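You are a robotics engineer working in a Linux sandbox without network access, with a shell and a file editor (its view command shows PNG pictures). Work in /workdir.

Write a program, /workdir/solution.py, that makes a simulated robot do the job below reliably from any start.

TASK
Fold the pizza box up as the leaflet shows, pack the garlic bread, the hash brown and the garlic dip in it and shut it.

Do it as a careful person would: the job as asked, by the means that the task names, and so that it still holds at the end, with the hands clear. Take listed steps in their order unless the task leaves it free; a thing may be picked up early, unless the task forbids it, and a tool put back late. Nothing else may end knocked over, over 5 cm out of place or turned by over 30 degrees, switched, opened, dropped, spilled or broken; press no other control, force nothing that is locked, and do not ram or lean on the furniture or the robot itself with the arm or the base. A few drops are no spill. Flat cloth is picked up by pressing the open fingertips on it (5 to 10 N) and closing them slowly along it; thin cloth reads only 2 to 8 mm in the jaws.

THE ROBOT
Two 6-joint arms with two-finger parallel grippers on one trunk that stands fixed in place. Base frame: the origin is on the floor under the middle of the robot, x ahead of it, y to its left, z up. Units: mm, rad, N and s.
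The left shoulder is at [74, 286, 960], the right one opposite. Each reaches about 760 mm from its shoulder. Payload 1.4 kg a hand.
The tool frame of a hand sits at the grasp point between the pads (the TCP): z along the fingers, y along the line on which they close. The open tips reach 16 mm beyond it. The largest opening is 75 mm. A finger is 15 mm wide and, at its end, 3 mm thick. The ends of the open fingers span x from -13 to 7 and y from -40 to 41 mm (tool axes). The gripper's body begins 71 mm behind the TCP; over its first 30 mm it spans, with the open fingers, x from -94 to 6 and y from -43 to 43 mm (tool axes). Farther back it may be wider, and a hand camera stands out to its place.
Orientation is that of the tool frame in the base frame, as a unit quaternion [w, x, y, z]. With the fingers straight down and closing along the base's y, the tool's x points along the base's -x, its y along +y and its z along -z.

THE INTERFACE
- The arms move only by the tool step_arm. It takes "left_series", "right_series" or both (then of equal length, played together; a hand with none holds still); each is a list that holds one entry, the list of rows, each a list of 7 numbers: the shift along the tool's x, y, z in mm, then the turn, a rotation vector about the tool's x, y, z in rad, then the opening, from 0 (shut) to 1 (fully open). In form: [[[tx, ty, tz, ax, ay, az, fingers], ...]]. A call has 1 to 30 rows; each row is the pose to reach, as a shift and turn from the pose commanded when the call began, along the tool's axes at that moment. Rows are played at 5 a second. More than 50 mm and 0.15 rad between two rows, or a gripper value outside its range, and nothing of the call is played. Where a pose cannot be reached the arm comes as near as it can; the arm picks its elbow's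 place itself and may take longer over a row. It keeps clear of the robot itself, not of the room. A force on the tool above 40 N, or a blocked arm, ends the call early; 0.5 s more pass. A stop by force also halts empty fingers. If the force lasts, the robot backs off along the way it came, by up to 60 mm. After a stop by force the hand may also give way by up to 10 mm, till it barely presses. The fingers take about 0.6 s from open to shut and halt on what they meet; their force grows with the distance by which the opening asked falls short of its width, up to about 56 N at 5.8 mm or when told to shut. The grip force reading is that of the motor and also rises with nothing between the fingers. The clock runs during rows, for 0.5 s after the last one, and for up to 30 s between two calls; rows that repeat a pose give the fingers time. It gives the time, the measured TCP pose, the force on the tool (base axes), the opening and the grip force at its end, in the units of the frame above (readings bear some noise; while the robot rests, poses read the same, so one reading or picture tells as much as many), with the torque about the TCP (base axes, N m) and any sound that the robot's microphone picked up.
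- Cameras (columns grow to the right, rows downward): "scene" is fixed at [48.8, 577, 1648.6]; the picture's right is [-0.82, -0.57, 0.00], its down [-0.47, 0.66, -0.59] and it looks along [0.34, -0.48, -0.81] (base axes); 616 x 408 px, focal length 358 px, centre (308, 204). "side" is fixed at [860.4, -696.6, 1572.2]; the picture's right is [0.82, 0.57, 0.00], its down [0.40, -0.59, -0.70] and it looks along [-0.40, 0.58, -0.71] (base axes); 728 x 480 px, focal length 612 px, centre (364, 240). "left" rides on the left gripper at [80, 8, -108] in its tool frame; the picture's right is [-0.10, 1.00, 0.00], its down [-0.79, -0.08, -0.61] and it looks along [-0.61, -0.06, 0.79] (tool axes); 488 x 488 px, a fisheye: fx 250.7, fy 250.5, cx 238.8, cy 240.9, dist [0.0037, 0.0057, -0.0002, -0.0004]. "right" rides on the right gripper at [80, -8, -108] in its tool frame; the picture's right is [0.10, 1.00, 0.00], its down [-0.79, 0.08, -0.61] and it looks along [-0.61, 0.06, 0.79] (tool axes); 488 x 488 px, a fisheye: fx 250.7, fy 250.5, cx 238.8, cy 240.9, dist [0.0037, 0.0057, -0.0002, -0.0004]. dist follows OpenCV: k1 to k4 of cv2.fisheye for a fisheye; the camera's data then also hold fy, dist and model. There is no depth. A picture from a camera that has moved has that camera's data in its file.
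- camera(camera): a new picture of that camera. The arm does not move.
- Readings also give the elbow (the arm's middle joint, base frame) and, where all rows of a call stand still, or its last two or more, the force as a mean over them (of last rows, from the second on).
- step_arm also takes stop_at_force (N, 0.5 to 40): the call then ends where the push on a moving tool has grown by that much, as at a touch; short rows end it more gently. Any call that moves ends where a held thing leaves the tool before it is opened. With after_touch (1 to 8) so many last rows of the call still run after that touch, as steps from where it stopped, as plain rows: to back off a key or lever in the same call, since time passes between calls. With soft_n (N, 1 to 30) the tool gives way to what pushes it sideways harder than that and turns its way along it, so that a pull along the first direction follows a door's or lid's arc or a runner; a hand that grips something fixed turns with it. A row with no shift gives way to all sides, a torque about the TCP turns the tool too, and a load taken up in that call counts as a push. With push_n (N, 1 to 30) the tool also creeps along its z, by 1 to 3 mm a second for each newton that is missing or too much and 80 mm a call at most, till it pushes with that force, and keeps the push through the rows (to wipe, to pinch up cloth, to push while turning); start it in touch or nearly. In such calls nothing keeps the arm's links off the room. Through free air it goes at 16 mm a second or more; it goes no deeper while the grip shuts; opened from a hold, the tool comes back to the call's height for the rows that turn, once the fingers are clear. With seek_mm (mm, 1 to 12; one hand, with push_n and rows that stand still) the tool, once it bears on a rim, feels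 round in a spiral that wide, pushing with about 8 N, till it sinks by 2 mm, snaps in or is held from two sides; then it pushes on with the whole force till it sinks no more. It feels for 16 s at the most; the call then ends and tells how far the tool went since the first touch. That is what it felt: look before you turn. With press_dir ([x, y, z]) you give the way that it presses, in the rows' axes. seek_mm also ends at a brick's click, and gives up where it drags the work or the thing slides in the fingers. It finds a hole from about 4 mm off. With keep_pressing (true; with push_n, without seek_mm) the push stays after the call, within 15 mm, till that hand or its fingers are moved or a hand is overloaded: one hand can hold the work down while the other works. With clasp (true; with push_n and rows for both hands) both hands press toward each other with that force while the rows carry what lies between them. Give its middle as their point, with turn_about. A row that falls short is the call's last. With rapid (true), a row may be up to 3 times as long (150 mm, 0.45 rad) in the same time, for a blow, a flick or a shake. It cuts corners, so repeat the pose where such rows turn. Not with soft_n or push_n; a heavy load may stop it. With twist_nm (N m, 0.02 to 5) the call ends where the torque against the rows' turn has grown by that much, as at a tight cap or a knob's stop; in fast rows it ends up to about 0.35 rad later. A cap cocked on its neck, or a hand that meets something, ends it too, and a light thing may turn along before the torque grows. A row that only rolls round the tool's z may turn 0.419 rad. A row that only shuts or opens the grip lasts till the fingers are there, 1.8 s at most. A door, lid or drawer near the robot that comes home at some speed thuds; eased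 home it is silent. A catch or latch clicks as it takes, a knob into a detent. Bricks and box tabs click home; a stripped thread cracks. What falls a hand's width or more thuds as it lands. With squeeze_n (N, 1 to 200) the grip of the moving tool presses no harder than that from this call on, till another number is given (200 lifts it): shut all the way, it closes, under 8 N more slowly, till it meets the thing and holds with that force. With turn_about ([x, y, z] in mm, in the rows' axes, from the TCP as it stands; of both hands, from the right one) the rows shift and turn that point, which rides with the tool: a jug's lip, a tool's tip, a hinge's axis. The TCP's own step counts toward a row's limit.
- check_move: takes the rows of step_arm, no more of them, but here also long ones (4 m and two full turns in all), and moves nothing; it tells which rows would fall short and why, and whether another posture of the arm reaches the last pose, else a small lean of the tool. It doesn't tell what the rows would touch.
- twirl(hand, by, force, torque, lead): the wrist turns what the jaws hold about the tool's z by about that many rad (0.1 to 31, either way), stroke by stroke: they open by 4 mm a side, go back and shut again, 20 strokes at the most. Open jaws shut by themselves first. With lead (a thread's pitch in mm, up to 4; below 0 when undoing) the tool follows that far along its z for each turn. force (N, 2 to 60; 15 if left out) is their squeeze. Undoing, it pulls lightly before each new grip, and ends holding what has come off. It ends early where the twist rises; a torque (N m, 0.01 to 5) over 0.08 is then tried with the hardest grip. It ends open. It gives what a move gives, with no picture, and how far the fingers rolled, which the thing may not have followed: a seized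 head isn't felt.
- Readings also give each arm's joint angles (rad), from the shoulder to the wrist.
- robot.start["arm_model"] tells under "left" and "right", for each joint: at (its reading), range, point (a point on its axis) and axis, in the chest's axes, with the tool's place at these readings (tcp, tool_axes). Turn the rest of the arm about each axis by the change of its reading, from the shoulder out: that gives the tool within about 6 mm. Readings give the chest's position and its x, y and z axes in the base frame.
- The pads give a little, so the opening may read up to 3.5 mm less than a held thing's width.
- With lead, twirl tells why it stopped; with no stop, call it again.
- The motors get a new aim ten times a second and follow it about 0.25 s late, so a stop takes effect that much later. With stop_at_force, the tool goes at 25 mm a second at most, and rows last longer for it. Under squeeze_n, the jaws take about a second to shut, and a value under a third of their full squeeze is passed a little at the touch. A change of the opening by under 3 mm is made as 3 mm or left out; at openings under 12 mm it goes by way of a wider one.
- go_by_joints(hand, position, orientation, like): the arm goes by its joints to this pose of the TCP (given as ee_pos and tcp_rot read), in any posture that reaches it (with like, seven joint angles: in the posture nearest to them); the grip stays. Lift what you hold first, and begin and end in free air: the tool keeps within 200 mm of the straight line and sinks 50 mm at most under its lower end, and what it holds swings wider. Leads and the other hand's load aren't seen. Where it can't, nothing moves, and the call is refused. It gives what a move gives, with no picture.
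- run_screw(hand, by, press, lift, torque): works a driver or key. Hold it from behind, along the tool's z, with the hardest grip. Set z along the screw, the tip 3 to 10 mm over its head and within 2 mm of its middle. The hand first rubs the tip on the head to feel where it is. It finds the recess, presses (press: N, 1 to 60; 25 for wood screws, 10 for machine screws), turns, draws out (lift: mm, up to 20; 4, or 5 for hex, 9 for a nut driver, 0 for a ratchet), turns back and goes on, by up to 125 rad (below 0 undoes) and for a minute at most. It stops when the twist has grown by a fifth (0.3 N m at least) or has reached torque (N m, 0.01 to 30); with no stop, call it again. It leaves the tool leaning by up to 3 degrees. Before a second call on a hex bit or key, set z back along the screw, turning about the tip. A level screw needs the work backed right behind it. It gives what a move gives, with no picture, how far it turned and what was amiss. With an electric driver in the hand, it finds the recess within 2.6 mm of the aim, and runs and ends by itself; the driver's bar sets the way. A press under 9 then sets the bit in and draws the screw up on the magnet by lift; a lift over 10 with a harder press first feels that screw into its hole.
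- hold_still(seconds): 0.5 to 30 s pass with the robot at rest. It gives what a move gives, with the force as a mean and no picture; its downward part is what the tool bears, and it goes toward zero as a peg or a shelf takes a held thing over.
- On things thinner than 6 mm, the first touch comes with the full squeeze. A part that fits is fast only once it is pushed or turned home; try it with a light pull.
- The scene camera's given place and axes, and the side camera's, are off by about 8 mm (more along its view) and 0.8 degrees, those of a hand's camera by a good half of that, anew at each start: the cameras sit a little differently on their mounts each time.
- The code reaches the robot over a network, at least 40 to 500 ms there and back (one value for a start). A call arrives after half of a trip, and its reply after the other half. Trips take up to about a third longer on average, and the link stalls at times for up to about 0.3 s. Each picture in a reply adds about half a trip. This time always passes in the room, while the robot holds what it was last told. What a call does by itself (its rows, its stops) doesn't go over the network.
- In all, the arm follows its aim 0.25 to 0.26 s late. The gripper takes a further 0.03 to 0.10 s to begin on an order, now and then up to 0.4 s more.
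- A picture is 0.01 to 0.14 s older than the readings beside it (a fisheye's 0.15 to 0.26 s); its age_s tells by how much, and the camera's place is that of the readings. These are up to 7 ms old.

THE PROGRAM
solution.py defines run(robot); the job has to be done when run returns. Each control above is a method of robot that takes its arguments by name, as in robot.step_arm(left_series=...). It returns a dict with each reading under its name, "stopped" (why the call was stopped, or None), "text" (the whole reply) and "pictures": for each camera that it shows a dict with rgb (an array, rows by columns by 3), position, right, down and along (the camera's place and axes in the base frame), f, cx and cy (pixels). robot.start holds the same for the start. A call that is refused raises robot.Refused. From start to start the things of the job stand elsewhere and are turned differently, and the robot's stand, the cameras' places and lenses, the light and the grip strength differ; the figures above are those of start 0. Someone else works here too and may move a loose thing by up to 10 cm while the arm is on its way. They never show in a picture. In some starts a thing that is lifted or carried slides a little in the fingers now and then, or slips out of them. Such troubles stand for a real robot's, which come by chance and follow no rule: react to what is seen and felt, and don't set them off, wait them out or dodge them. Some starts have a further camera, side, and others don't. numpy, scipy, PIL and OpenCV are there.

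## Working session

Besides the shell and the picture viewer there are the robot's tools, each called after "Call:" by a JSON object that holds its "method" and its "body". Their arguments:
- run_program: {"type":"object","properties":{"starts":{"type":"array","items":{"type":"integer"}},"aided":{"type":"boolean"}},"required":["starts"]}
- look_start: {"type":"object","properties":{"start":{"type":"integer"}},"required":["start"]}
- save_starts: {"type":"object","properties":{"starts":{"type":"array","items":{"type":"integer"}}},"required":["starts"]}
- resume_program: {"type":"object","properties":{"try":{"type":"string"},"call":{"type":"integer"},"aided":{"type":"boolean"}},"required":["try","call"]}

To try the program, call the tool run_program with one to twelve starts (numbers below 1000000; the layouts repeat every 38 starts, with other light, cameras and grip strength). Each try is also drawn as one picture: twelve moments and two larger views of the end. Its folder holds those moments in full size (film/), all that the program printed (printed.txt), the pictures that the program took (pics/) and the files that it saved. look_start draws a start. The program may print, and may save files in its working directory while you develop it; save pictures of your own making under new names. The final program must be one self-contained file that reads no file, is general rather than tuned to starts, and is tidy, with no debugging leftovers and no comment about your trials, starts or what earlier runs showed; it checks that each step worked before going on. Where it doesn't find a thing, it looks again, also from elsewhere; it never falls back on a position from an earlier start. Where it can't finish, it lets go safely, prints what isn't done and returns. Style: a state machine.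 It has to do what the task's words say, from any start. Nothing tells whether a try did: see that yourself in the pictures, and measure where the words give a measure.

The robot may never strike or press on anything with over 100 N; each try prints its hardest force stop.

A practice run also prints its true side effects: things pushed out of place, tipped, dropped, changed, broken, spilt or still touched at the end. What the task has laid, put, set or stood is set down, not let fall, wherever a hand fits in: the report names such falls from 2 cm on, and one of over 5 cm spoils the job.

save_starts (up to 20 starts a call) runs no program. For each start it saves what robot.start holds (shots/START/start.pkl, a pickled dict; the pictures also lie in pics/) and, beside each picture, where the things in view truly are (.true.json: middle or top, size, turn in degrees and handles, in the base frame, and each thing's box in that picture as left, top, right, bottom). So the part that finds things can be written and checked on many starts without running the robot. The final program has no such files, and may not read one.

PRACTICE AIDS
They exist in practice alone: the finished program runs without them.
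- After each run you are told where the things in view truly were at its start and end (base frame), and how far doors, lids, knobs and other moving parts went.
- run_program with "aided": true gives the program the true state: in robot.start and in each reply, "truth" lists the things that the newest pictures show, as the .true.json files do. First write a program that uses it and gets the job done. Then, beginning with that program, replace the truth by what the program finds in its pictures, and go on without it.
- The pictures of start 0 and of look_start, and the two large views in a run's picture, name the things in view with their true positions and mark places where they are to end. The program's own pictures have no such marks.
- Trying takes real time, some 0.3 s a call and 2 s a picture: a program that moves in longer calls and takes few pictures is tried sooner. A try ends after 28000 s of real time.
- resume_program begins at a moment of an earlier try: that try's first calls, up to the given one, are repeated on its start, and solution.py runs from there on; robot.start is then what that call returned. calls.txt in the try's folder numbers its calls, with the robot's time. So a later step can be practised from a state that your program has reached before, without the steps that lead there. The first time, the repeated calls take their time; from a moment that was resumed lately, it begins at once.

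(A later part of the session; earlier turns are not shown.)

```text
truly, at the start (base frame, mm): pizza box middle [409.0, 217.0, 741.0], turned 8.0 degrees; garlic bread middle [380.0, -212.0, 760.0], turned 116.0 degrees; pizza box inside top [409.0, 219.0, 743.0], turned 8.0 degrees; hash brown middle [468.0, -188.0, 759.0], turned 106.0 degrees; garlic dip middle [537.0, -138.0, 764.0], turned 124.0 degrees; pizza box left front ear middle [304.0, 68.0, 741.0], turned to -0.0 degrees (shut 90.0, open 0.0); pizza box left side middle [285.0, 199.0, 741.0], turned to 0.0 degrees (shut 90.0, open 0.0); pizza box front wall middle [428.0, 88.0, 741.0], turned to -0.0 degrees (shut 90.0, open 0.0); pizza box wall top middle [432.0, 61.0, 741.0], turned to 0.0 degrees (shut 90.0, open 0.0); pizza box inner wall middle [436.0, 34.0, 741.0], turned to 0.0 degrees (shut 90.0, open 0.0); pizza box left back ear middle [266.0, 328.0, 741.0], turned to 0.0 degrees (shut 90.0, open 0.0); pizza box back wall middle [390.0, 347.0, 741.0], turned to -0.0 degrees (shut 90.0, open 0.0); pizza box right front ear middle [552.0, 104.0, 741.0], turned to -0.0 degrees (shut 90.0, open 0.0); order board middle [459.0, -180.0, 745.0], turned 112.0 degrees; pizza box right side middle [534.0, 235.0, 741.0], turned to 0.0 degrees (shut 90.0, open 0.0); pizza box left lid wing middle [257.0, 458.0, 741.0], turned to 0.0 degrees (shut 90.0, open 0.0)
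truly, at the end (base frame, mm): pizza box middle [375.0, 141.0, 741.0], turned -16.0 degrees; garlic bread middle [418.0, 134.0, 753.0], turned -107.0 degrees; pizza box inside top [376.0, 143.0, 743.0], turned -16.0 degrees; hash brown middle [347.0, 196.0, 752.0], turned 74.0 degrees; garlic dip middle [325.0, 119.0, 757.0], turned -142.0 degrees; pizza box left back ear middle [332.0, 261.0, 766.0], turned to 89.4 degrees (shut 90.0, open 0.0); pizza box back wall middle [405.0, 244.0, 766.0], turned to 87.5 degrees (shut 90.0, open 0.0); pizza box left lid wing middle [284.0, 172.0, 767.0], turned to 91.7 degrees (shut 90.0, open 0.0); order board middle [459.0, -180.0, 745.0], turned 112.0 degrees; pizza box left side middle [277.0, 169.0, 766.0], turned to 89.6 degrees (shut 90.0, open 0.0); pizza box right back ear middle [475.0, 220.0, 766.0], turned to 89.4 degrees (shut 90.0, open 0.0); pizza box lid middle [377.0, 148.0, 786.0], turned to 94.4 degrees (shut 90.0, open 0.0)
truly, parts that move: pizza box left front ear turns from 90 (shut) to 0 (open) degrees: -0 at the start, -0 to 148.4 on the way, 89.6 at the end; pizza box left side turns from 90 (shut) to 0 (open) degrees: 0 at the start, -0.1 to 133.9 on the way, 89.6 at the end; pizza box front wall turns from 90 (shut) to 0 (open) degrees: -0 at the start, -1.7 to 90.5 on the way, 89.4 at the end; pizza box wall top turns from 90 (shut) to 0 (open) degrees: 0 at the start, 0 to 100.5 on the way, 88.3 at the end; pizza box inner wall turns from 90 (shut) to 0 (open) degrees: 0 at the start, 0 to 112 on the way, 90.9 at the end; pizza box left back ear turns from 90 (shut) to 0 (open) degrees: 0 at the start, -0.5 to 139 on the way, 89.4 at the end; pizza box back wall turns from 90 (shut) to 0 (open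) degrees: -0 at the start, -0.3 to 89.9 on the way, 87.5 at the end; pizza box right front ear turns from 90 (shut) to 0 (open) degrees: -0 at the start, -36.8 to 146.2 on the way, 89.6 at the end
The box is folded, packed and shut.

start 341: the program ran to its end; ended at 794 s after 330 calls; force stops 1, the hardest at 40 N; side effects: none; picture: runs/073_start341/film.png
truly, at the start (base frame, mm): pizza box middle [453.0, 68.0, 741.0], turned 20.0 degrees; garlic bread middle [641.0, -404.0, 760.0], turned -138.0 degrees; pizza box inside top [453.0, 70.0, 743.0], turned 20.0 degrees; hash brown middle [594.0, -327.0, 759.0], turned -148.0 degrees; garlic dip middle [527.0, -274.0, 764.0], turned -130.0 degrees; pizza box left side middle [335.0, 25.0, 741.0], turned to 0.0 degrees (shut 90.0, open 0.0); pizza box left back ear middle [291.0, 148.0, 741.0], turned to 0.0 degrees (shut 90.0, open 0.0); pizza box back wall middle [409.0, 191.0, 741.0], turned to 0.0 degrees (shut 90.0, open 0.0); pizza box left front ear middle [380.0, -99.0, 741.0], turned to -0.0 degrees (shut 90.0, open 0.0); pizza box left lid wing middle [256.0, 273.0, 741.0], turned to 0.0 degrees (shut 90.0, open 0.0); pizza box front wall middle [498.0, -55.0, 741.0], turned to -0.0 degrees (shut 90.0, open 0.0); order board middle [589.0, -337.0, 745.0], turned -142.0 degrees; pizza box wall top middle [507.0, -81.0, 741.0], turned to 0.0 degrees (shut 90.0, open 0.0); pizza box lid middle [367.0, 309.0, 741.0], turned to 0.0 degrees (shut 90.0, open 0.0); pizza box right side middle [572.0, 110.0, 741.0], turned to 0.0 degrees (shut 90.0, open 0.0); pizza box right back ear middle [527.0, 233.0, 741.0], turned to 0.0 degrees (shut 90.0, open 0.0)
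truly, at the end (base frame, mm): pizza box middle [370.0, 147.0, 741.0], turned -15.0 degrees; garlic bread middle [414.0, 133.0, 753.0], turned -106.0 degrees; pizza box inside top [370.0, 149.0, 743.0], turned -15.0 degrees; hash brown middle [345.0, 198.0, 752.0], turned -106.0 degrees; garlic dip middle [321.0, 116.0, 757.0], turned -56.0 degrees; pizza box left back ear middle [326.0, 267.0, 766.0], turned to 89.5 degrees (shut 90.0, open 0.0); pizza box back wall middle [399.0, 251.0, 766.0], turned to 87.5 degrees (shut 90.0, open 0.0); pizza box left lid wing middle [278.0, 177.0, 767.0], turned to 90.8 degrees (shut 90.0, open 0.0); pizza box left side middle [272.0, 174.0, 766.0], turned to 89.6 degrees (shut 90.0, open 0.0); pizza box right back ear middle [470.0, 227.0, 766.0], turned to 89.5 degrees (shut 90.0, open 0.0); pizza box lid middle [372.0, 154.0, 786.0], turned to 94.4 degrees (shut 90.0, open 0.0); order board middle [589.0, -337.0, 745.0], turned -142.0 degrees
truly, parts that move: pizza box left side turns from 90 (shut) to 0 (open) degrees: 0 at the start, -0.1 to 132.5 on the way, 89.6 at the end; pizza box left back ear turns from 90 (shut) to 0 (open) degrees: 0 at the start, -0.6 to 138.1 on the way, 89.5 at the end; pizza box back wall turns from 90 (shut) to 0 (open) degrees: 0 at the start, -0.6 to 89.7 on the way, 87.5 at the end; pizza box left front ear turns from 90 (shut) to 0 (open) degrees: -0 at the start, -0 to 149.4 on the way, 89.6 at the end; pizza box left lid wing turns from 90 (shut) to 0 (open) degrees: 0 at the start, -0.1 to 152.7 on the way, 90.8 at the end; pizza box front wall turns from 90 (shut) to 0 (open) degrees: -0 at the start, -2.6 to 90.6 on the way, 89.4 at the end; pizza box wall top turns from 90 (shut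) to 0 (open) degrees: 0 at the start, 0 to 96.8 on the way, 86.2 at the end; pizza box lid turns from 90 (shut) to 0 (open) degrees: 0 at the start, -0.1 to 94.4 on the way, 94.4 at the end
start the near side: the left arm stopped: stopped in row 9 (left hand): the force on the tool passed its limit at 40 N (the readings are from after the stop); the commanded pose is now the measured one
The box is folded, packed and shut.

start 346: the program ran to its end; ended at 897 s after 345 calls; force stops 0; side effects: none; picture: runs/073_start346/film.png
truly, at the start (base frame, mm): pizza box middle [470.0, 69.0, 741.0], turned -12.0 degrees; garlic bread middle [458.0, -395.0, 760.0], turned -166.0 degrees; pizza box inside top [470.0, 70.0, 743.0], turned -12.0 degrees; hash brown middle [452.0, -304.0, 759.0], turned -176.0 degrees; garlic dip middle [417.0, -226.0, 764.0], turned -158.0 degrees; pizza box left front ear middle [319.0, -35.0, 741.0], turned to 0.0 degrees (shut 90.0, open 0.0); pizza box left side middle [347.0, 95.0, 741.0], turned to 0.0 degrees (shut 90.0, open 0.0); pizza box front wall middle [443.0, -59.0, 741.0], turned to -0.0 degrees (shut 90.0, open 0.0); pizza box wall top middle [437.0, -86.0, 741.0], turned to -0.0 degrees (shut 90.0, open 0.0); pizza box inner wall middle [431.0, -112.0, 741.0], turned to 0.0 degrees (shut 90.0, open 0.0); order board middle [443.0, -311.0, 745.0], turned -170.0 degrees; pizza box left back ear middle [374.0, 222.0, 741.0], turned to 0.0 degrees (shut 90.0, open 0.0); pizza box right front ear middle [565.0, -87.0, 741.0], turned to -0.0 degrees (shut 90.0, open 0.0); pizza box back wall middle [497.0, 197.0, 741.0], turned to -0.0 degrees (shut 90.0, open 0.0); pizza box right side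 middle [593.0, 42.0, 741.0], turned to 0.0 degrees (shut 90.0, open 0.0); pizza box left lid wing middle [410.0, 347.0, 741.0], turned to 0.0 degrees (shut 90.0, open 0.0)
truly, at the end (base frame, mm): pizza box middle [370.0, 146.0, 741.0], turned -15.0 degrees; garlic bread middle [411.0, 134.0, 753.0], turned -107.0 degrees; pizza box inside top [370.0, 147.0, 743.0], turned -15.0 degrees; hash brown middle [340.0, 196.0, 752.0], turned -105.0 degrees; garlic dip middle [319.0, 116.0, 757.0], turned -63.0 degrees; pizza box left back ear middle [325.0, 265.0, 766.0], turned to 89.4 degrees (shut 90.0, open 0.0); order board middle [443.0, -311.0, 745.0], turned -170.0 degrees; pizza box back wall middle [398.0, 250.0, 766.0], turned to 87.5 degrees (shut 90.0, open 0.0); pizza box left lid wing middle [278.0, 176.0, 767.0], turned to 91.1 degrees (shut 90.0, open 0.0); pizza box left side middle [272.0, 173.0, 766.0], turned to 89.6 degrees (shut 90.0, open 0.0); pizza box right back ear middle [469.0, 226.0, 766.0], turned to 89.4 degrees (shut 90.0, open 0.0); pizza box lid middle [371.0, 153.0, 786.0], turned to 94.4 degrees (shut 90.0, open 0.0)
truly, parts that move: pizza box left front ear turns from 90 (shut) to 0 (open) degrees: 0 at the start, 0 to 150 on the way, 89.6 at the end; pizza box left side turns from 90 (shut) to 0 (open) degrees: 0 at the start, -0.1 to 132.7 on the way, 89.6 at the end; pizza box front wall turns from 90 (shut) to 0 (open) degrees: -0 at the start, -2.4 to 90.5 on the way, 89.4 at the end; pizza box wall top turns from 90 (shut) to 0 (open) degrees: -0 at the start, -0 to 97.1 on the way, 88.1 at the end; pizza box inner wall turns from 90 (shut) to 0 (open) degrees: 0 at the start, 0 to 110.7 on the way, 91 at the end;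 pizza box left back ear turns from 90 (shut) to 0 (open) degrees: 0 at the start, -0.3 to 138.2 on the way, 89.4 at the end; pizza box right front ear turns from 90 (shut) to 0 (open) degrees: -0 at the start, -37.3 to 144.6 on the way, 89.6 at the end; pizza box back wall turns from 90 (shut) to 0 (open) degrees: -0 at the start, -1.2 to 89.4 on the way, 87.5 at the end
pack the hash brown: the right hand does not hold the hash brown (opening 0 mm)
The box is folded, packed and shut.
```

```bash
cd /workdir && dev/lg 073_245 "set the box ready" | cut -c1-260 | head -80; cat dev/food.py
```

```text
== set the box ready #1 @287 t=786
   plan Align -1 24  m10
   -> s-=89 s+=89 fe-=90 fe+=90 be-=80 be+=81 front=89 top=83 inner=96 back=23 lid=9 flap=76 w-=92 w+=92 box 419 135 -7 0
== pack the garlic bread #1 @287 t=786
   plan Pack 0 30 -5 0 90  m10
   width garlic bread 42.0 [-0.5 -0.7  0.7] off [ 2.8 -8.8 -6.5] s-=89 s+=89 fe-=90 fe+=90 be-=80 be+=81 front=89 top=83 inner=96 back=23 lid=9 flap=76 w-=92 w+=92 box 419 135 -7 0
   FAIL the right arm stopped: stopped in row 9 (right hand): the held thing left the tool; the commanded pose is now the measured one | s-=89 s+=89 fe-=90 fe+=90 be-=80 be+=81 front=89 top=83 inner=9
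   look @298 left ok 0.56 100 [8.2 3.1 0.7] top 91/83 inner 88/96
   -> s-=89 s+=89 fe-=90 fe+=90 be-=80 be+=81 front=89 top=83 inner=96 back=23 lid=9 flap=76 w-=92 w+=92 box 419 135 -7 0
== pack the garlic bread #2 @298 t=811
   plan Pack 0 30 5 0 60  m0
   width garlic bread 35.2 [-3.1  0.2 13.3] off [-16.2  13.9  -1.8] s-=89 s+=89 fe-=90 fe+=90 be-=80 be+=81 front=89 top=83 inner=96 back=23 lid=9 flap=76 w-=92 w+=92 box 419 135 -7 0
   width garlic bread 0.0 [ 2.6  1.6 -0.1] off [1.5 0.5 1.6] s-=89 s+=89 fe-=90 fe+=90 be-=80 be+=81 front=89 top=83 inner=96 back=23 lid=9 flap=76 w-=92 w+=92 box 419 135 -7 0
   FAIL the right hand does not hold the garlic bread (opening 0 mm) | s-=89 s+=89 fe-=90 fe+=90 be-=80 be+=81 front=89 top=83 inner=96 back=23 lid=9 flap=76 w-=92 w+=92 box 419 135 -7 0
   look @312 left ok 0.57 112 [7.6 5.  0.7] top 92/83 inner 88/96
   -> s-=89 s+=89 fe-=90 fe+=90 be-=80 be+=81 front=89 top=83 inner=96 back=23 lid=9 flap=76 w-=92 w+=92 box 419 135 -7 0
== pack the garlic bread #3 @312 t=848
   FAIL the garlic bread cannot be found | s-=89 s+=89 fe-=90 fe+=90 be-=80 be+=81 front=89 top=83 inner=96 back=23 lid=9 flap=76 w-=92 w+=92 box 419 135 -7 0
   look @332 left ok 0.58 119 [8.7 4.8 0.7] top 92/83 inner 89/96
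   -> s-=89 s+=89 fe-=90 fe+=90 be-=80 be+=81 front=89 top=83 inner=96 back=23 lid=9 flap=76 w-=92 w+=92 box 419 135 -7 0
== pack the garlic bread #4 @332 t=882
   FAIL the garlic bread cannot be found | s-=89 s+=89 fe-=90 fe+=90 be-=80 be+=81 front=89 top=83 inner=96 back=23 lid=9 flap=76 w-=92 w+=92 box 419 135 -7 0
   -> s-=89 s+=89 fe-=90 fe+=90 be-=80 be+=81 front=89 top=83 inner=96 back=23 lid=9 flap=76 w-=92 w+=92 box 419 135 -7 0
== pack the garlic bread #5 @352 t=917
   FAIL the garlic bread cannot be found | s-=89 s+=89 fe-=90 fe+=90 be-=80 be+=81 front=89 top=83 inner=96 back=23 lid=9 flap=76 w-=92 w+=92 box 419 135 -7 0
   look @372 left ok 0.57 117 [8.4 5.6 0.7] be- 86/80 top 93/83 inner 89/96
   -> s-=89 s+=89 fe-=90 fe+=90 be-=80 be+=81 front=89 top=83 inner=96 back=23 lid=9 flap=76 w-=92 w+=92 box 419 135 -7 0
== pack the garlic bread #6 @372 t=951
END t=957 s-=89 s+=89 fe-=90 fe+=90 be-=80 be+=81 front=89 top=83 inner=96 back=23 lid=9 flap=76 w-=92 w+=92 box 419 135 -7 0 [  43.1 -318.1   33. ] [   1.9 -285.9   19. ] [ -40.8 -209.5   24. ]
exec(open('/workdir/dev/lib.py').read())
r,s=sys.argv[1].split('_'); a,b=int(sys.argv[2]),int(sys.argv[3])
D=pickle.load(open((glob.glob(f'/workdir/runs/{r}_start{s}/log.pkl') or glob.glob(f'/workdir/runs/{r}*/log.pkl'))[0],'rb'))
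ch={k:Chain(D['model'][k],np.array([0,0,960.])) for k in HANDS}; B=Belief(ch)
for e in D['log']:
    if a<=e['n']<=b and e['name']=='step_arm' and e['state'].startswith('pack') and 'right_series' in e['kw']:
        L=[l for l in D['looks'] if l['n']>e['n']]; B.state=L[0]['state'].copy(); R=e['reply']; h='right'; f=e['true'][e['state'][9:]]
        t=B.truly(h,np.array(R[h+'_joint angles'])[JOINTS])@read_pose(R,h); F=pose(f['centre'],turn(Z,f['yaw']))
        print(e['n'],e['state'][9:],f['centre'],f['yaw'],f.get('tilt'),'tip',apply(t,TIP),'in food',apply(inverse(F)@t,TIP),'w%.1f'%R[h+'_gripper_width'],np.array(R[h+'_force']))
```

View /workdir/runs/073_start245/film.png

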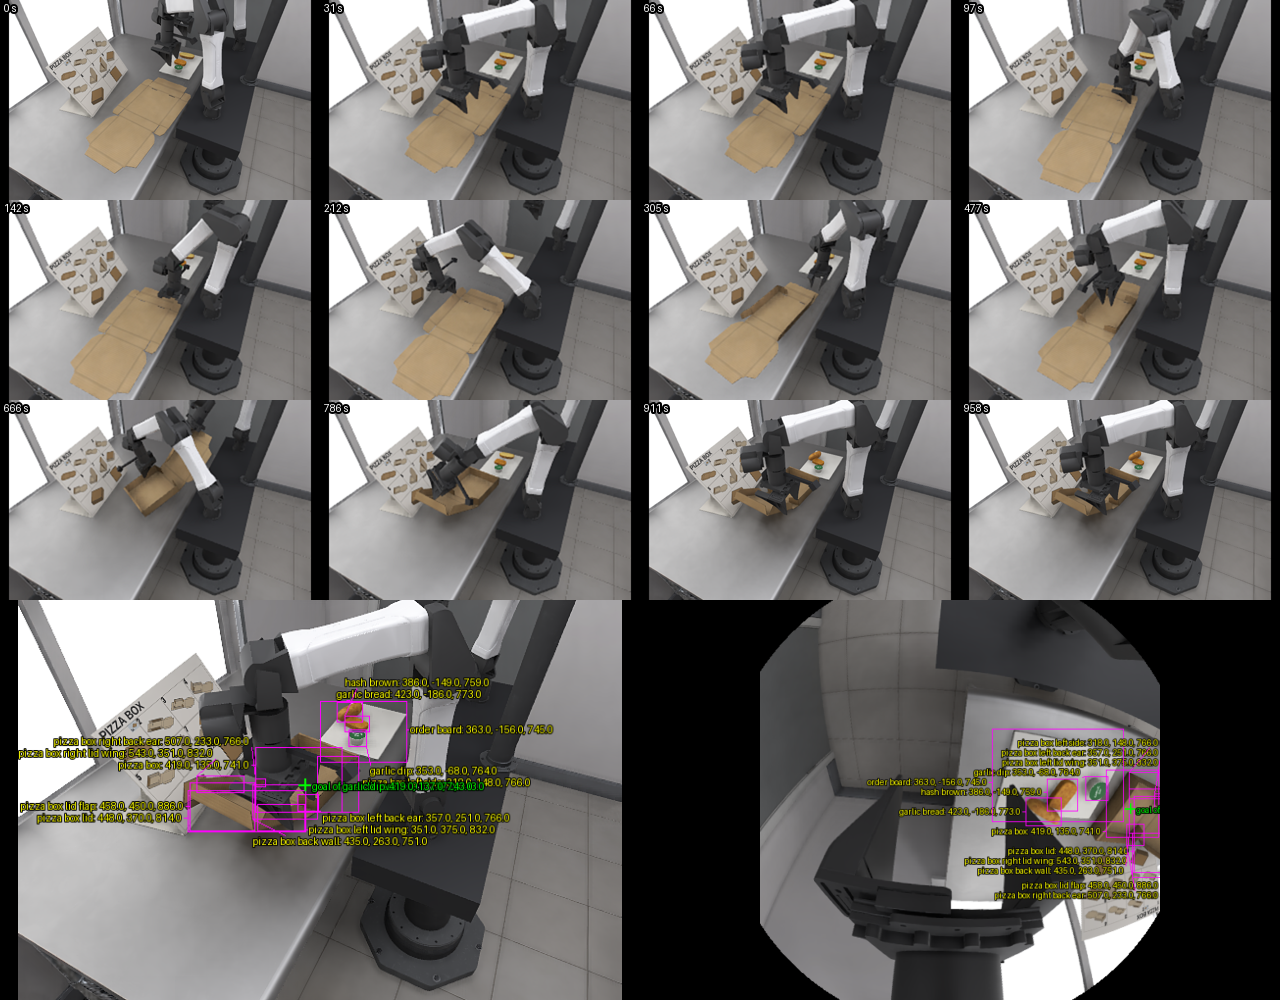

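```bash
cd /workdir && python3 dev/food.py 073_245 287 312 | cut -c1-220; echo; dev/lg 073_332 "pack the garlic bread" "pack the hash brown" | cut -c1-130; python3 dev/food.py 073_332 0 400 | cut -c1-220 | head -24; echo; dev/lg 073_346 "pack the hash brown" "pack the garlic dip"| cut -c1-130;  python3 dev/food.py 073_346 0 400 | cut -c1-220 | grep hash; echo; dev/lg 073_214 "pack the hash brown" "pack the garlic dip"| cut -c1-130;  python3 dev/food.py 073_214 0 400 | cut -c1-220 | grep hash
```

```text
289 garlic bread [362.0, -241.0, 760.0] -176.0 0 tip [ 377.3 -241.2  824. ] in food [-15.3   1.3  64. ] w75.0 [ 0.2  0.2 -0.6]
292 garlic bread [363.0, -248.0, 760.0] -177.0 1 tip [ 376.3 -244.8  763.2] in food [-13.4  -2.5   3.2] w42.0 [-0.5 -0.7  0.7]
293 garlic bread [422.0, -182.0, 769.0] -151.0 42 tip [ 466.5 -128.2  833.7] in food [-65.  -25.5  64.7] w26.4 [1.1 0.3 0.1]
294 garlic bread [422.0, -182.0, 769.0] -151.0 41 tip [ 440.7 -135.4  887.5] in food [-38.9 -31.7 118.5] w56.3 [ 0.1 -0.3 -0.8]
295 garlic bread [422.0, -182.0, 769.0] -151.0 41 tip [ 248.6 -400.6  983.1] in food [257.7 107.1 214.1] w75.0 [ 0.   1.1 -0.3]
300 garlic bread [422.0, -182.0, 769.0] -151.0 41 tip [ 418.6 -248.8  989.9] in food [ 35.3  56.8 220.9] w75.0 [-0.9  0.4  0.1]
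303 garlic bread [422.0, -182.0, 769.0] -151.0 41 tip [ 441.  -173.5  818.1] in food [-20.7   1.8  49.1] w75.0 [-2.3 -1.6  0.2]
306 garlic bread [422.0, -183.0, 774.0] -116.0 82 tip [ 442.5 -156.3  767.2] in food [-32.9   6.7  -6.8] w35.2 [-3.1  0.2 13.3]
307 garlic bread [423.0, -186.0, 773.0] -115.0 82 tip [468.1 139.  811.4] in food [-313.7  -96.5   38.4] w0.0 [ 2.6  1.6 -0.1]
308 garlic bread [423.0, -186.0, 773.0] -115.0 82 tip [457.2 113.6 866. ] in food [-286.   -95.7   93. ] w30.0 [-3.  -2.5 -0.9]
309 garlic bread [423.0, -186.0, 773.0] -115.0 82 tip [ 249.6 -400.   983.7] in food [267.2 -66.7 210.7] w75.0 [ 0.3 -1.1  0.2]

== pack the garlic bread #1 @284 t=697
   plan Pack 180 22 0 0 90  m10
   width garlic bread 45.6 [-0.3 -0.2  1. ] off [-1.5 -0.2 -2.3] s-=90 s+=89 fe-=90 fe+=90 be-=83 be+=82 front=89 top=87 inner=92 
   FAIL the right arm stopped: stopped in row 7 (right hand): the held thing left the tool; the commanded pose is now the measured
   -> s-=90 s+=89 fe-=90 fe+=90 be-=83 be+=82 front=89 top=87 inner=92 back=26 lid=10 flap=76 w-=92 w+=92 box 361 118 -16 0
== pack the garlic bread #2 @295 t=721
   plan Pack 180 22 0 0 90  m10
   width garlic bread 42.6 [-0.2 -0.2  1.7] off [ 0.  -1.5  1.3] s-=90 s+=89 fe-=90 fe+=90 be-=83 be+=82 front=89 top=87 inner=92 
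   width garlic bread 42.3 [-1.4 -1.1 -0.1] off [0.7 0.8 1.2] s-=90 s+=89 fe-=90 fe+=90 be-=83 be+=82 front=89 top=87 inner=92 bac
   look @306 right ok 0.49 59 wide [ 5.4 -1.9  0.5]
   -> s-=90 s+=89 fe-=90 fe+=90 be-=83 be+=82 front=89 top=87 inner=92 back=26 lid=10 flap=76 w-=92 w+=92 box 361 118 -16 0
286 garlic bread [474.0, -193.0, 760.0] 86.0 0 tip [ 477.3 -190.3  814.8] in food [ 2.9 -3.1 54.8] w74.7 [-0.8 -0.3  0.4]
289 garlic bread [475.0, -193.0, 760.0] 86.0 0 tip [ 483.3 -189.7  758.1] in food [ 3.8 -8.  -1.9] w45.6 [-0.3 -0.2  1. ]
290 garlic bread [486.0, -156.0, 760.0] 83.0 0 tip [ 486.8 -100.8  812.6] in food [54.9  5.9 52.6] w24.3 [0.5 0.6 1.5]
291 garlic bread [486.0, -156.0, 760.0] 83.0 0 tip [ 483.9 -121.9  868. ] in food [ 33.6   6.2 108. ] w54.3 [0.3 0.1 0.2]
292 garlic bread [486.0, -156.0, 760.0] 83.0 0 tip [ 249.2 -400.1  981.7] in food [-271.2  205.3  221.7] w75.0 [1.  0.2 0.7]
297 garlic bread [486.0, -156.0, 760.0] 83.0 0 tip [ 416.3 -249.5  990.4] in food [-101.3   57.8  230.4] w75.0 [-0.6  0.3 -0.6]
300 garlic bread [486.0, -156.0, 760.0] 83.0 0 tip [ 498.3 -154.5  815.5] in food [  3.  -12.   55.5] w75.0 [-1.7 -0.3  0.2]
303 garlic bread [489.0, -156.0, 760.0] 82.0 0 tip [ 496.4 -153.   754.1] in food [ 4.  -7.  -5.9] w42.6 [-0.2 -0.2  1.7]
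304 garlic bread [403.0, 110.0, 818.0] 75.0 0 tip [409.5 112.2 810.4] in food [ 3.9 -5.7 -7.6] w42.3 [-1.4 -1.1 -0.1]
307 garlic bread [402.0, 108.0, 753.0] 74.0 0 tip [409.6 112.  811.6] in food [ 5.9 -6.2 58.6] w75.0 [-0.7 -0.6 -0.7]
310 hash brown [562.0, -216.0, 759.0] 76.0 0 tip [ 566.5 -216.1  810.7] in food [ 1.  -4.4 51.7] w75.0 [1.2 0.5 0.1]
313 hash brown [563.0, -216.0, 759.0] 76.0 0 tip [ 570.3 -214.9  754.7] in food [ 2.8 -6.8 -4.3] w47.1 [-1.2 -0.8  1.9]
314 hash brown [332.0, 174.0, 818.0] 74.0 0 tip [337.2 173.7 812.4] in food [ 1.1 -5.1 -5.6] w47.1 [-1.9 -1.1 -0.7]
317 hash brown [333.0, 173.0, 752.0] 74.0 0 tip [339.1 175.1 812.7] in food [ 3.7 -5.3 60.7] w75.0 [-0.3 -0.6  0.6]
320 garlic dip [647.0, -207.0, 764.0] 94.0 0 tip [ 652.7 -208.2  815. ] in food [-1.6 -5.6 51. ] w75.0 [ 0.4  0.5 -1. ]
323 garlic dip [648.0, -207.0, 765.0] 94.0 0 tip [ 655.  -209.6  757.2] in food [-3.1 -6.8 -7.8] w51.6 [-2.9  0.4  0. ]
324 garlic dip [309.0, 90.0, 817.0] -170.0 2 tip [314.1  89.7 809.6] in food [-5.   1.2 -7.4] w51.6 [ 1.5  1.1 -1.8]
327 garlic dip [312.0, 93.0, 757.0] -171.0 0 tip [316.3  91.9 812.6] in food [-4.1  1.8 55.6] w74.7 [ 0.1  0.1 -1. ]

== pack the hash brown #1 @294 t=768
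   plan Pack 0 30 0 0 90  m8
   width hash brown 0.0 [ 0.3 -0.5 -0.1] off [-1.3 -0.2 -0.5] s-=90 s+=89 fe-=90 fe+=90 be-=83 be+=82 front=89 top=88 inner=91 bac
   FAIL the right hand does not hold the hash brown (opening 0 mm) | s-=90 s+=89 fe-=90 fe+=90 be-=83 be+=82 front=89 top=88 inner
   -> s-=90 s+=89 fe-=90 fe+=90 be-=83 be+=82 front=89 top=88 inner=91 back=26 lid=10 flap=77 w-=91 w+=92 box 370 145 -15 0
== pack the hash brown #2 @303 t=790
   plan Pack 0 30 0 0 90  m10
   width hash brown 47.6 [-0.7  0.1  1.9] off [-0.6 -0.2  0.2] s-=90 s+=89 fe-=90 fe+=90 be-=83 be+=82 front=89 top=88 inner=91 ba
   width hash brown 47.6 [-3.1 -2.6 -2.2] off [ 4.8  3.  -1. ] s-=90 s+=89 fe-=90 fe+=90 be-=83 be+=82 front=89 top=88 inner=91 ba
   look @314 right ok 0.52 55 wide [ 2.1 -4.8  0.1]
   -> s-=90 s+=89 fe-=90 fe+=90 be-=83 be+=82 front=89 top=88 inner=91 back=26 lid=10 flap=77 w-=91 w+=92 box 370 145 -15 0
295 hash brown [452.0, -304.0, 759.0] -176.0 0 tip [ 461.  -302.2  817. ] in food [-9.1 -1.2 58. ] w74.9 [ 1.1  0.4 -0.5]
298 hash brown [478.0, -401.0, 759.0] -174.0 0 tip [ 461.1 -308.4  757. ] in food [  7.1 -93.8  -2. ] w0.0 [ 0.3 -0.5 -0.1]
299 hash brown [478.0, -401.0, 759.0] -174.0 0 tip [ 432.9 -312.2  809.7] in food [ 35.5 -93.   50.7] w29.9 [ 0.8  0.  -0.4]
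300 hash brown [478.0, -401.0, 759.0] -174.0 0 tip [ 246.7 -402.7  982.1] in food [230.2 -22.5 223.1] w74.9 [-0.4  0.   0. ]
305 hash brown [478.0, -401.0, 759.0] -174.0 0 tip [ 418.8 -250.8  991.5] in food [  43.1 -155.5  232.5] w74.9 [-0.6  0.3 -0.8]
308 hash brown [478.0, -401.0, 759.0] -174.0 0 tip [ 488.2 -407.1  816.4] in food [-9.5  7.1 57.4] w74.9 [-1.5  0.   0.1]
311 hash brown [478.0, -401.0, 759.0] -174.0 0 tip [ 486.9 -404.6  755.9] in food [-8.4  4.5 -3.1] w47.6 [-0.7  0.1  1.9]
312 hash brown [338.0, 198.0, 815.0] -104.0 0 tip [341.3 198.9 812.2] in food [-1.7  3.  -2.8] w47.6 [-3.1 -2.6 -2.2]
315 hash brown [340.0, 196.0, 752.0] -105.0 0 tip [343.8 197.  813. ] in food [-2.   3.5 61. ] w74.6 [2.5 4.1 0.8]

== pack the hash brown #1 @300 t=729
   plan Pack 0 30 0 0 90  m10
   -> s-=89 s+=89 fe-=90 fe+=90 be-=83 be+=82 front=89 top=85 inner=94 back=26 lid=9 flap=77 w-=92 w+=92 box 371 143 -16 0
== pack the hash brown #1 @303 t=734
   plan Pack 0 30 0 0 90  m10
   width hash brown 47.5 [-0.7 -0.4 -0.9] off [ 0.2 -0.4 -0.2] s-=89 s+=89 fe-=90 fe+=90 be-=83 be+=82 front=89 top=85 inner=94 ba
   width hash brown 47.5 [-0.3 -1.9 -0.6] off [ 3.  -0.5 -0.3] s-=89 s+=89 fe-=90 fe+=90 be-=83 be+=82 front=89 top=85 inner=94 ba
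   look @310 right ok 0.56 66 [-4.3 -4.3  0.3] top 90/85 inner 87/94
   -> s-=89 s+=89 fe-=90 fe+=90 be-=83 be+=82 front=89 top=85 inner=94 back=26 lid=9 flap=77 w-=92 w+=92 box 371 143 -16 0
301 hash brown [417.0, -184.0, 759.0] -7.0 0 tip [ 361.1 -187.6  816.1] in food [-55.  -10.4  57.1] w74.9 [1.4 0.8 1.3]
304 hash brown [417.0, -184.0, 759.0] -7.0 0 tip [ 411.6 -187.8  816.2] in food [-4.9 -4.4 57.2] w74.9 [0.1 0.3 0.6]
307 hash brown [417.0, -185.0, 759.0] -7.0 0 tip [ 412.2 -187.8  756.4] in food [-4.4 -3.4 -2.6] w47.5 [-0.7 -0.4 -0.9]
308 hash brown [344.0, 200.0, 815.0] 75.0 0 tip [340.9 197.1 811.4] in food [-3.6  2.3 -3.6] w47.5 [-0.3 -1.9 -0.6]
311 hash brown [344.0, 200.0, 752.0] 75.0 0 tip [340.6 196.5 812.2] in food [-4.2  2.4 60.2] w74.9 [-0.6  1.2 -0.6]
```

```bash
cd /workdir && cat src/f_robot.py src/i_hands.py
```

```text
# --------------------------------------------------------------------------
# Moving the arms
# --------------------------------------------------------------------------

class Failed(Exception):
    """A step did not work."""


def at_tip(point, axes, tip=TIP):
    """The tool pose with these axes whose fingertip is at the point."""
    return pose(np.asarray(point, float) - axes @ tip, axes)


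class Stop:
    """A true tool pose on a hand's way.

    The joints are soft, so the command leads by as much as makes the point `tip` exert the force `push`.
    The way there takes `rows` rows or more, of `pace` mm at most; it is straight, or a `swing` of the joints.
    """

    def __init__(self, tool, opening=None, push=(0, 0, 0), tip=TIP, rows=1, pace=46, swing=False):
        self.tool, self.opening, self.push, self.tip = tool, opening, np.asarray(push, float), tip
        self.rows, self.pace, self.swing = rows, pace, swing


def read_pose(reply, hand):
    w, x, y, z = reply[hand + '_tcp_rot']
    return pose(reply[hand + '_ee_pos'], Rotation.from_quat([x, y, z, w]).as_matrix())


class Body:
    """The robot, moved in true places by way of the belief."""

    def __init__(self, robot):
        self.robot, self.reply = robot, robot.start
        start = robot.start
        self.chains = {hand: Chain(start['arm_model'][hand], np.array(start['chest position'])) for hand in HANDS}
        self.belief = Belief(self.chains)
        self.commands = {hand: read_pose(start, hand) for hand in HANDS}
        self.openings = {hand: start[hand + '_gripper_width'] for hand in HANDS}
        self.barred = {hand: [] for hand in HANDS}        # poses that an arm has refused to reach
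        self.clicks, self.at_rest = 0, True

    def angles(self, hand):
        return np.array(self.reply[hand + '_joint angles'])[JOINTS]

    def width(self, hand):
        return self.reply[hand + '_gripper_width']

    def load(self, hand):
        return np.r_[self.reply[hand + '_force'], self.reply[hand + '_moment']]

    def tool(self, hand):
        return self.belief.truly(hand, self.angles(hand), self.load(hand)) @ read_pose(self.reply, hand)

    def note(self, reply):
        self.reply = reply
        self.clicks += reply['text'].count('click')

    def wait(self, seconds):
        self.note(self.robot.hold_still(seconds=seconds))
        self.at_rest = True

    def play(self, hand, commands, openings, gripping=True, **options):
        """Sends commanded poses, one a row.  Unless `gripping`, it is no fault if the jaws lose touch."""
        self.at_rest = False
        while commands:
            steps = [inverse(self.commands[hand]) @ command for command in commands[:30]]
            rows = [[*step[:3, 3].tolist(), *rotation_vector(step[:3, :3]).tolist(), float(np.clip(width / OPEN, 0, 1))]
                    for step, width in zip(steps, openings)]
            self.note(self.robot.step_arm(**{hand + '_series': [rows]}, **options))
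            short = [line for line in self.reply['text'].split('\n') if 'out of reach' in line]
            trouble = self.reply['stopped'] or ''.join(short)
            row = re.search(r'row (\d+)', trouble)
            done = int(row.group(1)) if row else len(rows)
            reached, self.openings[hand] = commands[done - 1], openings[done - 1]
            self.commands[hand] = read_pose(self.reply, hand) if trouble else reached
            commands, openings = commands[done:], openings[done:]
            if short:
                self.barred[hand].append(reached)
            if trouble and (gripping or 'held thing left' not in trouble):
                raise Failed(f'the {hand} arm stopped: {trouble}')
            if trouble:
                commands = [blend(self.commands[hand], reached, share) for share in shares(3)] + commands
                openings = [self.openings[hand]] * 3 + openings

    def trace(self, hand, stops, **options):
        """Goes from one Stop to the next."""
        chain, commands, openings = self.chains[hand], [self.commands[hand]], [self.openings[hand]]
        for stop in stops:
            load = np.r_[stop.push, np.cross(stop.tool[:3, :3] @ stop.tip, stop.push) / 1000]
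            start, goal = commands[-1], self.belief.order(hand, stop.tool, load)
            way = chain.sweep(start, goal) if stop.swing else lambda share: blend(start, goal, share)
            fine = [way(share) for share in np.linspace(0, 1, 7)]
            longest = (np.array([gap(a, b) for a, b in zip(fine, fine[1:])]) / [stop.pace, 0.135]).max()
            count = max(stop.rows, math.ceil(6 * longest))
            commands += [way(share) for share in shares(count)]
            openings += [openings[-1] if stop.opening is None else stop.opening] * count
        self.play(hand, commands[1:], openings[1:], **options)

    def expect_width(self, hand, low, high, what):
        if not low < self.width(hand) < high:
            raise Failed(f'the {hand} hand does not hold the {what} (opening {self.width(hand):.0f} mm)')


# --------------------------------------------------------------------------
# Looking at the box, and finding ways for the hands
# --------------------------------------------------------------------------

AMPLE, LEAST = 10.0, 2.0        # margins: mm of room, or hundredths of a rad from a joint's limit
PARKED = {'left': pose([250, 480, 1000], tool_axes(-Z, -X)), 'right': pose([250, -400, 1000], tool_axes(-Z, -X))}
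OTHER = {'left': 'right', 'right': 'left'}
VIEWS = (140, 0, 15, 0), (120, 65, 15, 15), (120, -65, 15, -15), (100, 0, 40, 0)        # height, roll, tilt, lean

# A moment of a planned move.  The hand may be at the panels `touching`, and it presses the point `bears` on the table.
Moment = namedtuple('Moment', 'hand tool width box folds touching bears held')


class Hands(Body):
    """The robot with its eyes open."""

    def __init__(self, robot):
        super().__init__(robot)
        self.room = Room()
        self.grip = None        # the left tool in the box's frame, while it holds the box up
        self.mounts = {hand: inverse(read_pose(robot.start, hand)) @ Picture(robot.start['pictures'][hand]).eye
                       for hand in HANDS}
        self.mounted = set()        # the hands whose camera has been measured against the fingers
        self.fixed = [camera for camera in ('scene', 'side') if camera in robot.start['pictures']]

    def fit_mount(self, picture):
        result = fit_mount(picture, self.mounts[picture.camera])
        if result is not None and picture.camera not in self.mounted:
            self.belief.reset(picture.camera, *result)
            self.mounted.add(picture.camera)

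    def arm(self, hand):
        return arm_hulls(self.chains[hand], self.tool(hand), self.width(hand))

    def picture(self, camera):
        """A new picture, with the robot's own parts masked.  Pictures lag, so the arms rest first."""
        if not self.at_rest:
            self.wait(0.6)
        data = self.robot.camera(camera=camera)['pictures'][camera]
        picture = Picture(data, camera, self.angles(camera) if camera in HANDS else None)
        into = inverse(self.belief.camera(picture))
        hulls = [apply(into, hull) for hand in HANDS if hand != camera for hull in self.arm(hand)]
        picture.hide([hull for hull in hulls if (hull[:, 2] > 0).all()])
        if camera in HANDS:
            into = inverse(remounted(self.mounts[camera], self.belief.part(camera)))
            picture.hide([apply(into, hull) for hull in hand_hulls(self.width(camera))[:6]])
        return picture

    def view(self, picture):
        return picture, self.belief.camera(picture)

    def recognise(self, picture, guesses=()):
        """Fits the box to a picture, from the believed folds and from each guess.  Tells whether it was seen."""
        belief = self.belief
        belief.loosen('box', at(3, 3, 1))
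        starts = [{**belief.folds, **guess} for guess in ({}, *guesses)]
        fit = max((belief.fit(picture, folds) for folds in starts), key=lambda fit: fit.score)
        if fit.share < 0.55 and self.grip is None:
            place = find_box(self.view(picture), belief.folds, belief.place(), (130, 130, 36))[0]
            fits = [belief.supposing(place).fit(picture, folds) for folds in starts]
            fit = max(fit, *fits, key=lambda fit: fit.score)
        if fit.share < 0.42 or fit.count < 35:
            return False
        belief.accept(fit)
        return True

    def look(self, camera, guesses=()):
        return self.recognise(self.picture(camera), guesses)

    def viewpoint(self, hand, point, height, roll, tilt, lean):
        """A pose above the point or, if the arm has no room there, nearer to it; or None."""
        out = unit((point - self.chains[hand].points[0]) * [1, 1, 0])
        axes = tool_axes(turn(np.cross(out, Z), tilt) @ turn(out, lean) @ -Z, turn(Z, roll) @ -out)
        for back, up in itertools.product((0, -50, 50, 100, 150, 200), (0, 60)):
            tool = at_tip(point + (height + up) * Z - back * out, axes)
            moment = Moment(hand, tool, OPEN, self.belief.box(), self.belief.folds, (), None, True)
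            if self.margin([moment], AMPLE - 1) >= AMPLE:
                return tool
        return None

    def tour(self, hand, point, views=VIEWS):
        """Takes the hand from viewpoint to viewpoint, and gives a picture from each."""
        for view in views:
            tool = self.viewpoint(hand, point, *view)
            if tool is not None:
                self.travel(hand, tool)
                yield self.picture(hand)

    def inspect(self, hand, spot=(0, 0, 0), guesses=()):
        """Looks for the box from above this spot of it until it is seen, and then from afar."""
        for _ in range(2):
            point = apply(self.belief.box(), spot)
            if any(self.recognise(picture, guesses) for picture in self.tour(hand, point)):
                return
            if self.grip is not None:
                break
            self.park(*HANDS)
            view = self.view(self.picture('scene'))
            self.belief.expect_box(find_box(view, self.belief.folds, self.belief.place(), (200, 250, 60))[0], 15)
        raise Failed('the box is not to be seen')

    def margins(self, moments, cloud):
        for moment in moments:
            yield 100 * self.belief.slack(moment.hand, moment.tool)
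            if moment.bears is not None:
                yield moment.bears[0] - self.room.edge - 6
            for barred in self.barred[moment.hand]:
                yield AMPLE * (max(np.array(gap(moment.tool, barred)) / [45, 0.35]) - 0.8)
        for hand, tool, width, box, folds, touching, _, held in moments:
            yield clearance(self.chains[hand], tool, width, np.vstack([cloud, box_cloud(box, folds, touching)]))
            if gap(box, self.belief.box())[0] > 15:
                yield self.room.box_margin(box, folds, held)

    def margin(self, moments, floor, cloud=None):
        """The least margin that hands, joints and box have at these moments; below `floor`, only roughly."""
        least = AMPLE
        for value in self.margins(moments, self.room.cloud if cloud is None else cloud):
            least = min(least, value)
            if least <= floor:
                break
        return least

    def travel(self, hand, goal, opening=OPEN):
        """Swings the empty hand to a pose, over or round whatever is in the way."""
        chain, start, width = self.chains[hand], self.tool(hand), self.width(hand)
        cloud = np.vstack([self.room.cloud, box_cloud(self.belief.box(), self.belief.folds),
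                           filled(self.arm(OTHER[hand]))])
        at_ends = min(clearance(chain, start, width, cloud), clearance(chain, goal, opening, cloud))

        def free(a, b, wide, needed):
            leg = chain.sweep(a, b)
            return all(clearance(chain, leg(share), wide, cloud) > needed for share in shares(12)[::-1])

        def exits(tool, top, wide, needed):
            outward = unit((tool[:3, 3] - chain.points[0]) * [1, 1, 0])
            vias = [pose(out * outward + max(0, top - tool[2, 3]) * Z) @ backed(tool, back)
                    for out, back in ((0, 0), (0, 50), (50, 0), (-50, 0), (100, 0), (-50, 50), (-100, 0))]
            return [via for via in vias if self.belief.slack(hand, via) > 0.05 and free(tool, via, wide, needed)]

        def ways():
            for needed in (min(at_ends - 2, 14), min(at_ends - 2, 5)):
                if free(start, goal, max(width, opening), needed):
                    yield []
                for top in np.arange(min(start[2, 3], goal[2, 3]) + 30, 1160, 35):
                    ends = exits(start, top, width, needed), exits(goal, top, opening, needed)
                    for out, into in itertools.product(*ends):
                        if free(out, into, max(width, opening), needed):
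                            yield [Stop(out, swing=True), Stop(into, opening, swing=True)]

        way = next(ways(), None)
        if way is None:
            raise Failed(f'the {hand} hand has no free way')
        self.trace(hand, way + [Stop(goal, opening, swing=True), Stop(goal)], gripping=False, squeeze_n=200)

    def park(self, *hands):
        for hand in hands:
            if gap(self.tool(hand), PARKED[hand])[0] > 40 and not (hand == 'left' and self.grip is not None):
                self.travel(hand, PARKED[hand])

    def let_go(self, hand):
        """Eases a hand that is down at the work, opens it, and draws it back along its fingers."""
        tool = raised(self.tool(hand), 1)
        if gap(tool, PARKED[hand])[0] < 40:
            return
        ways = [raised(backed(tool, back), up) for back, up in ((60, 0), (40, 30), (15, 50), (0, 0))]
        away = next((way for way in ways if self.belief.slack(hand, way) > 0.02), tool)
        self.trace(hand, [Stop(tool, rows=2), Stop(tool), Stop(tool, min(OPEN, self.width(hand) + 30), rows=3),
                          Stop(away, pace=25), Stop(away)], gripping=False, squeeze_n=200)
```

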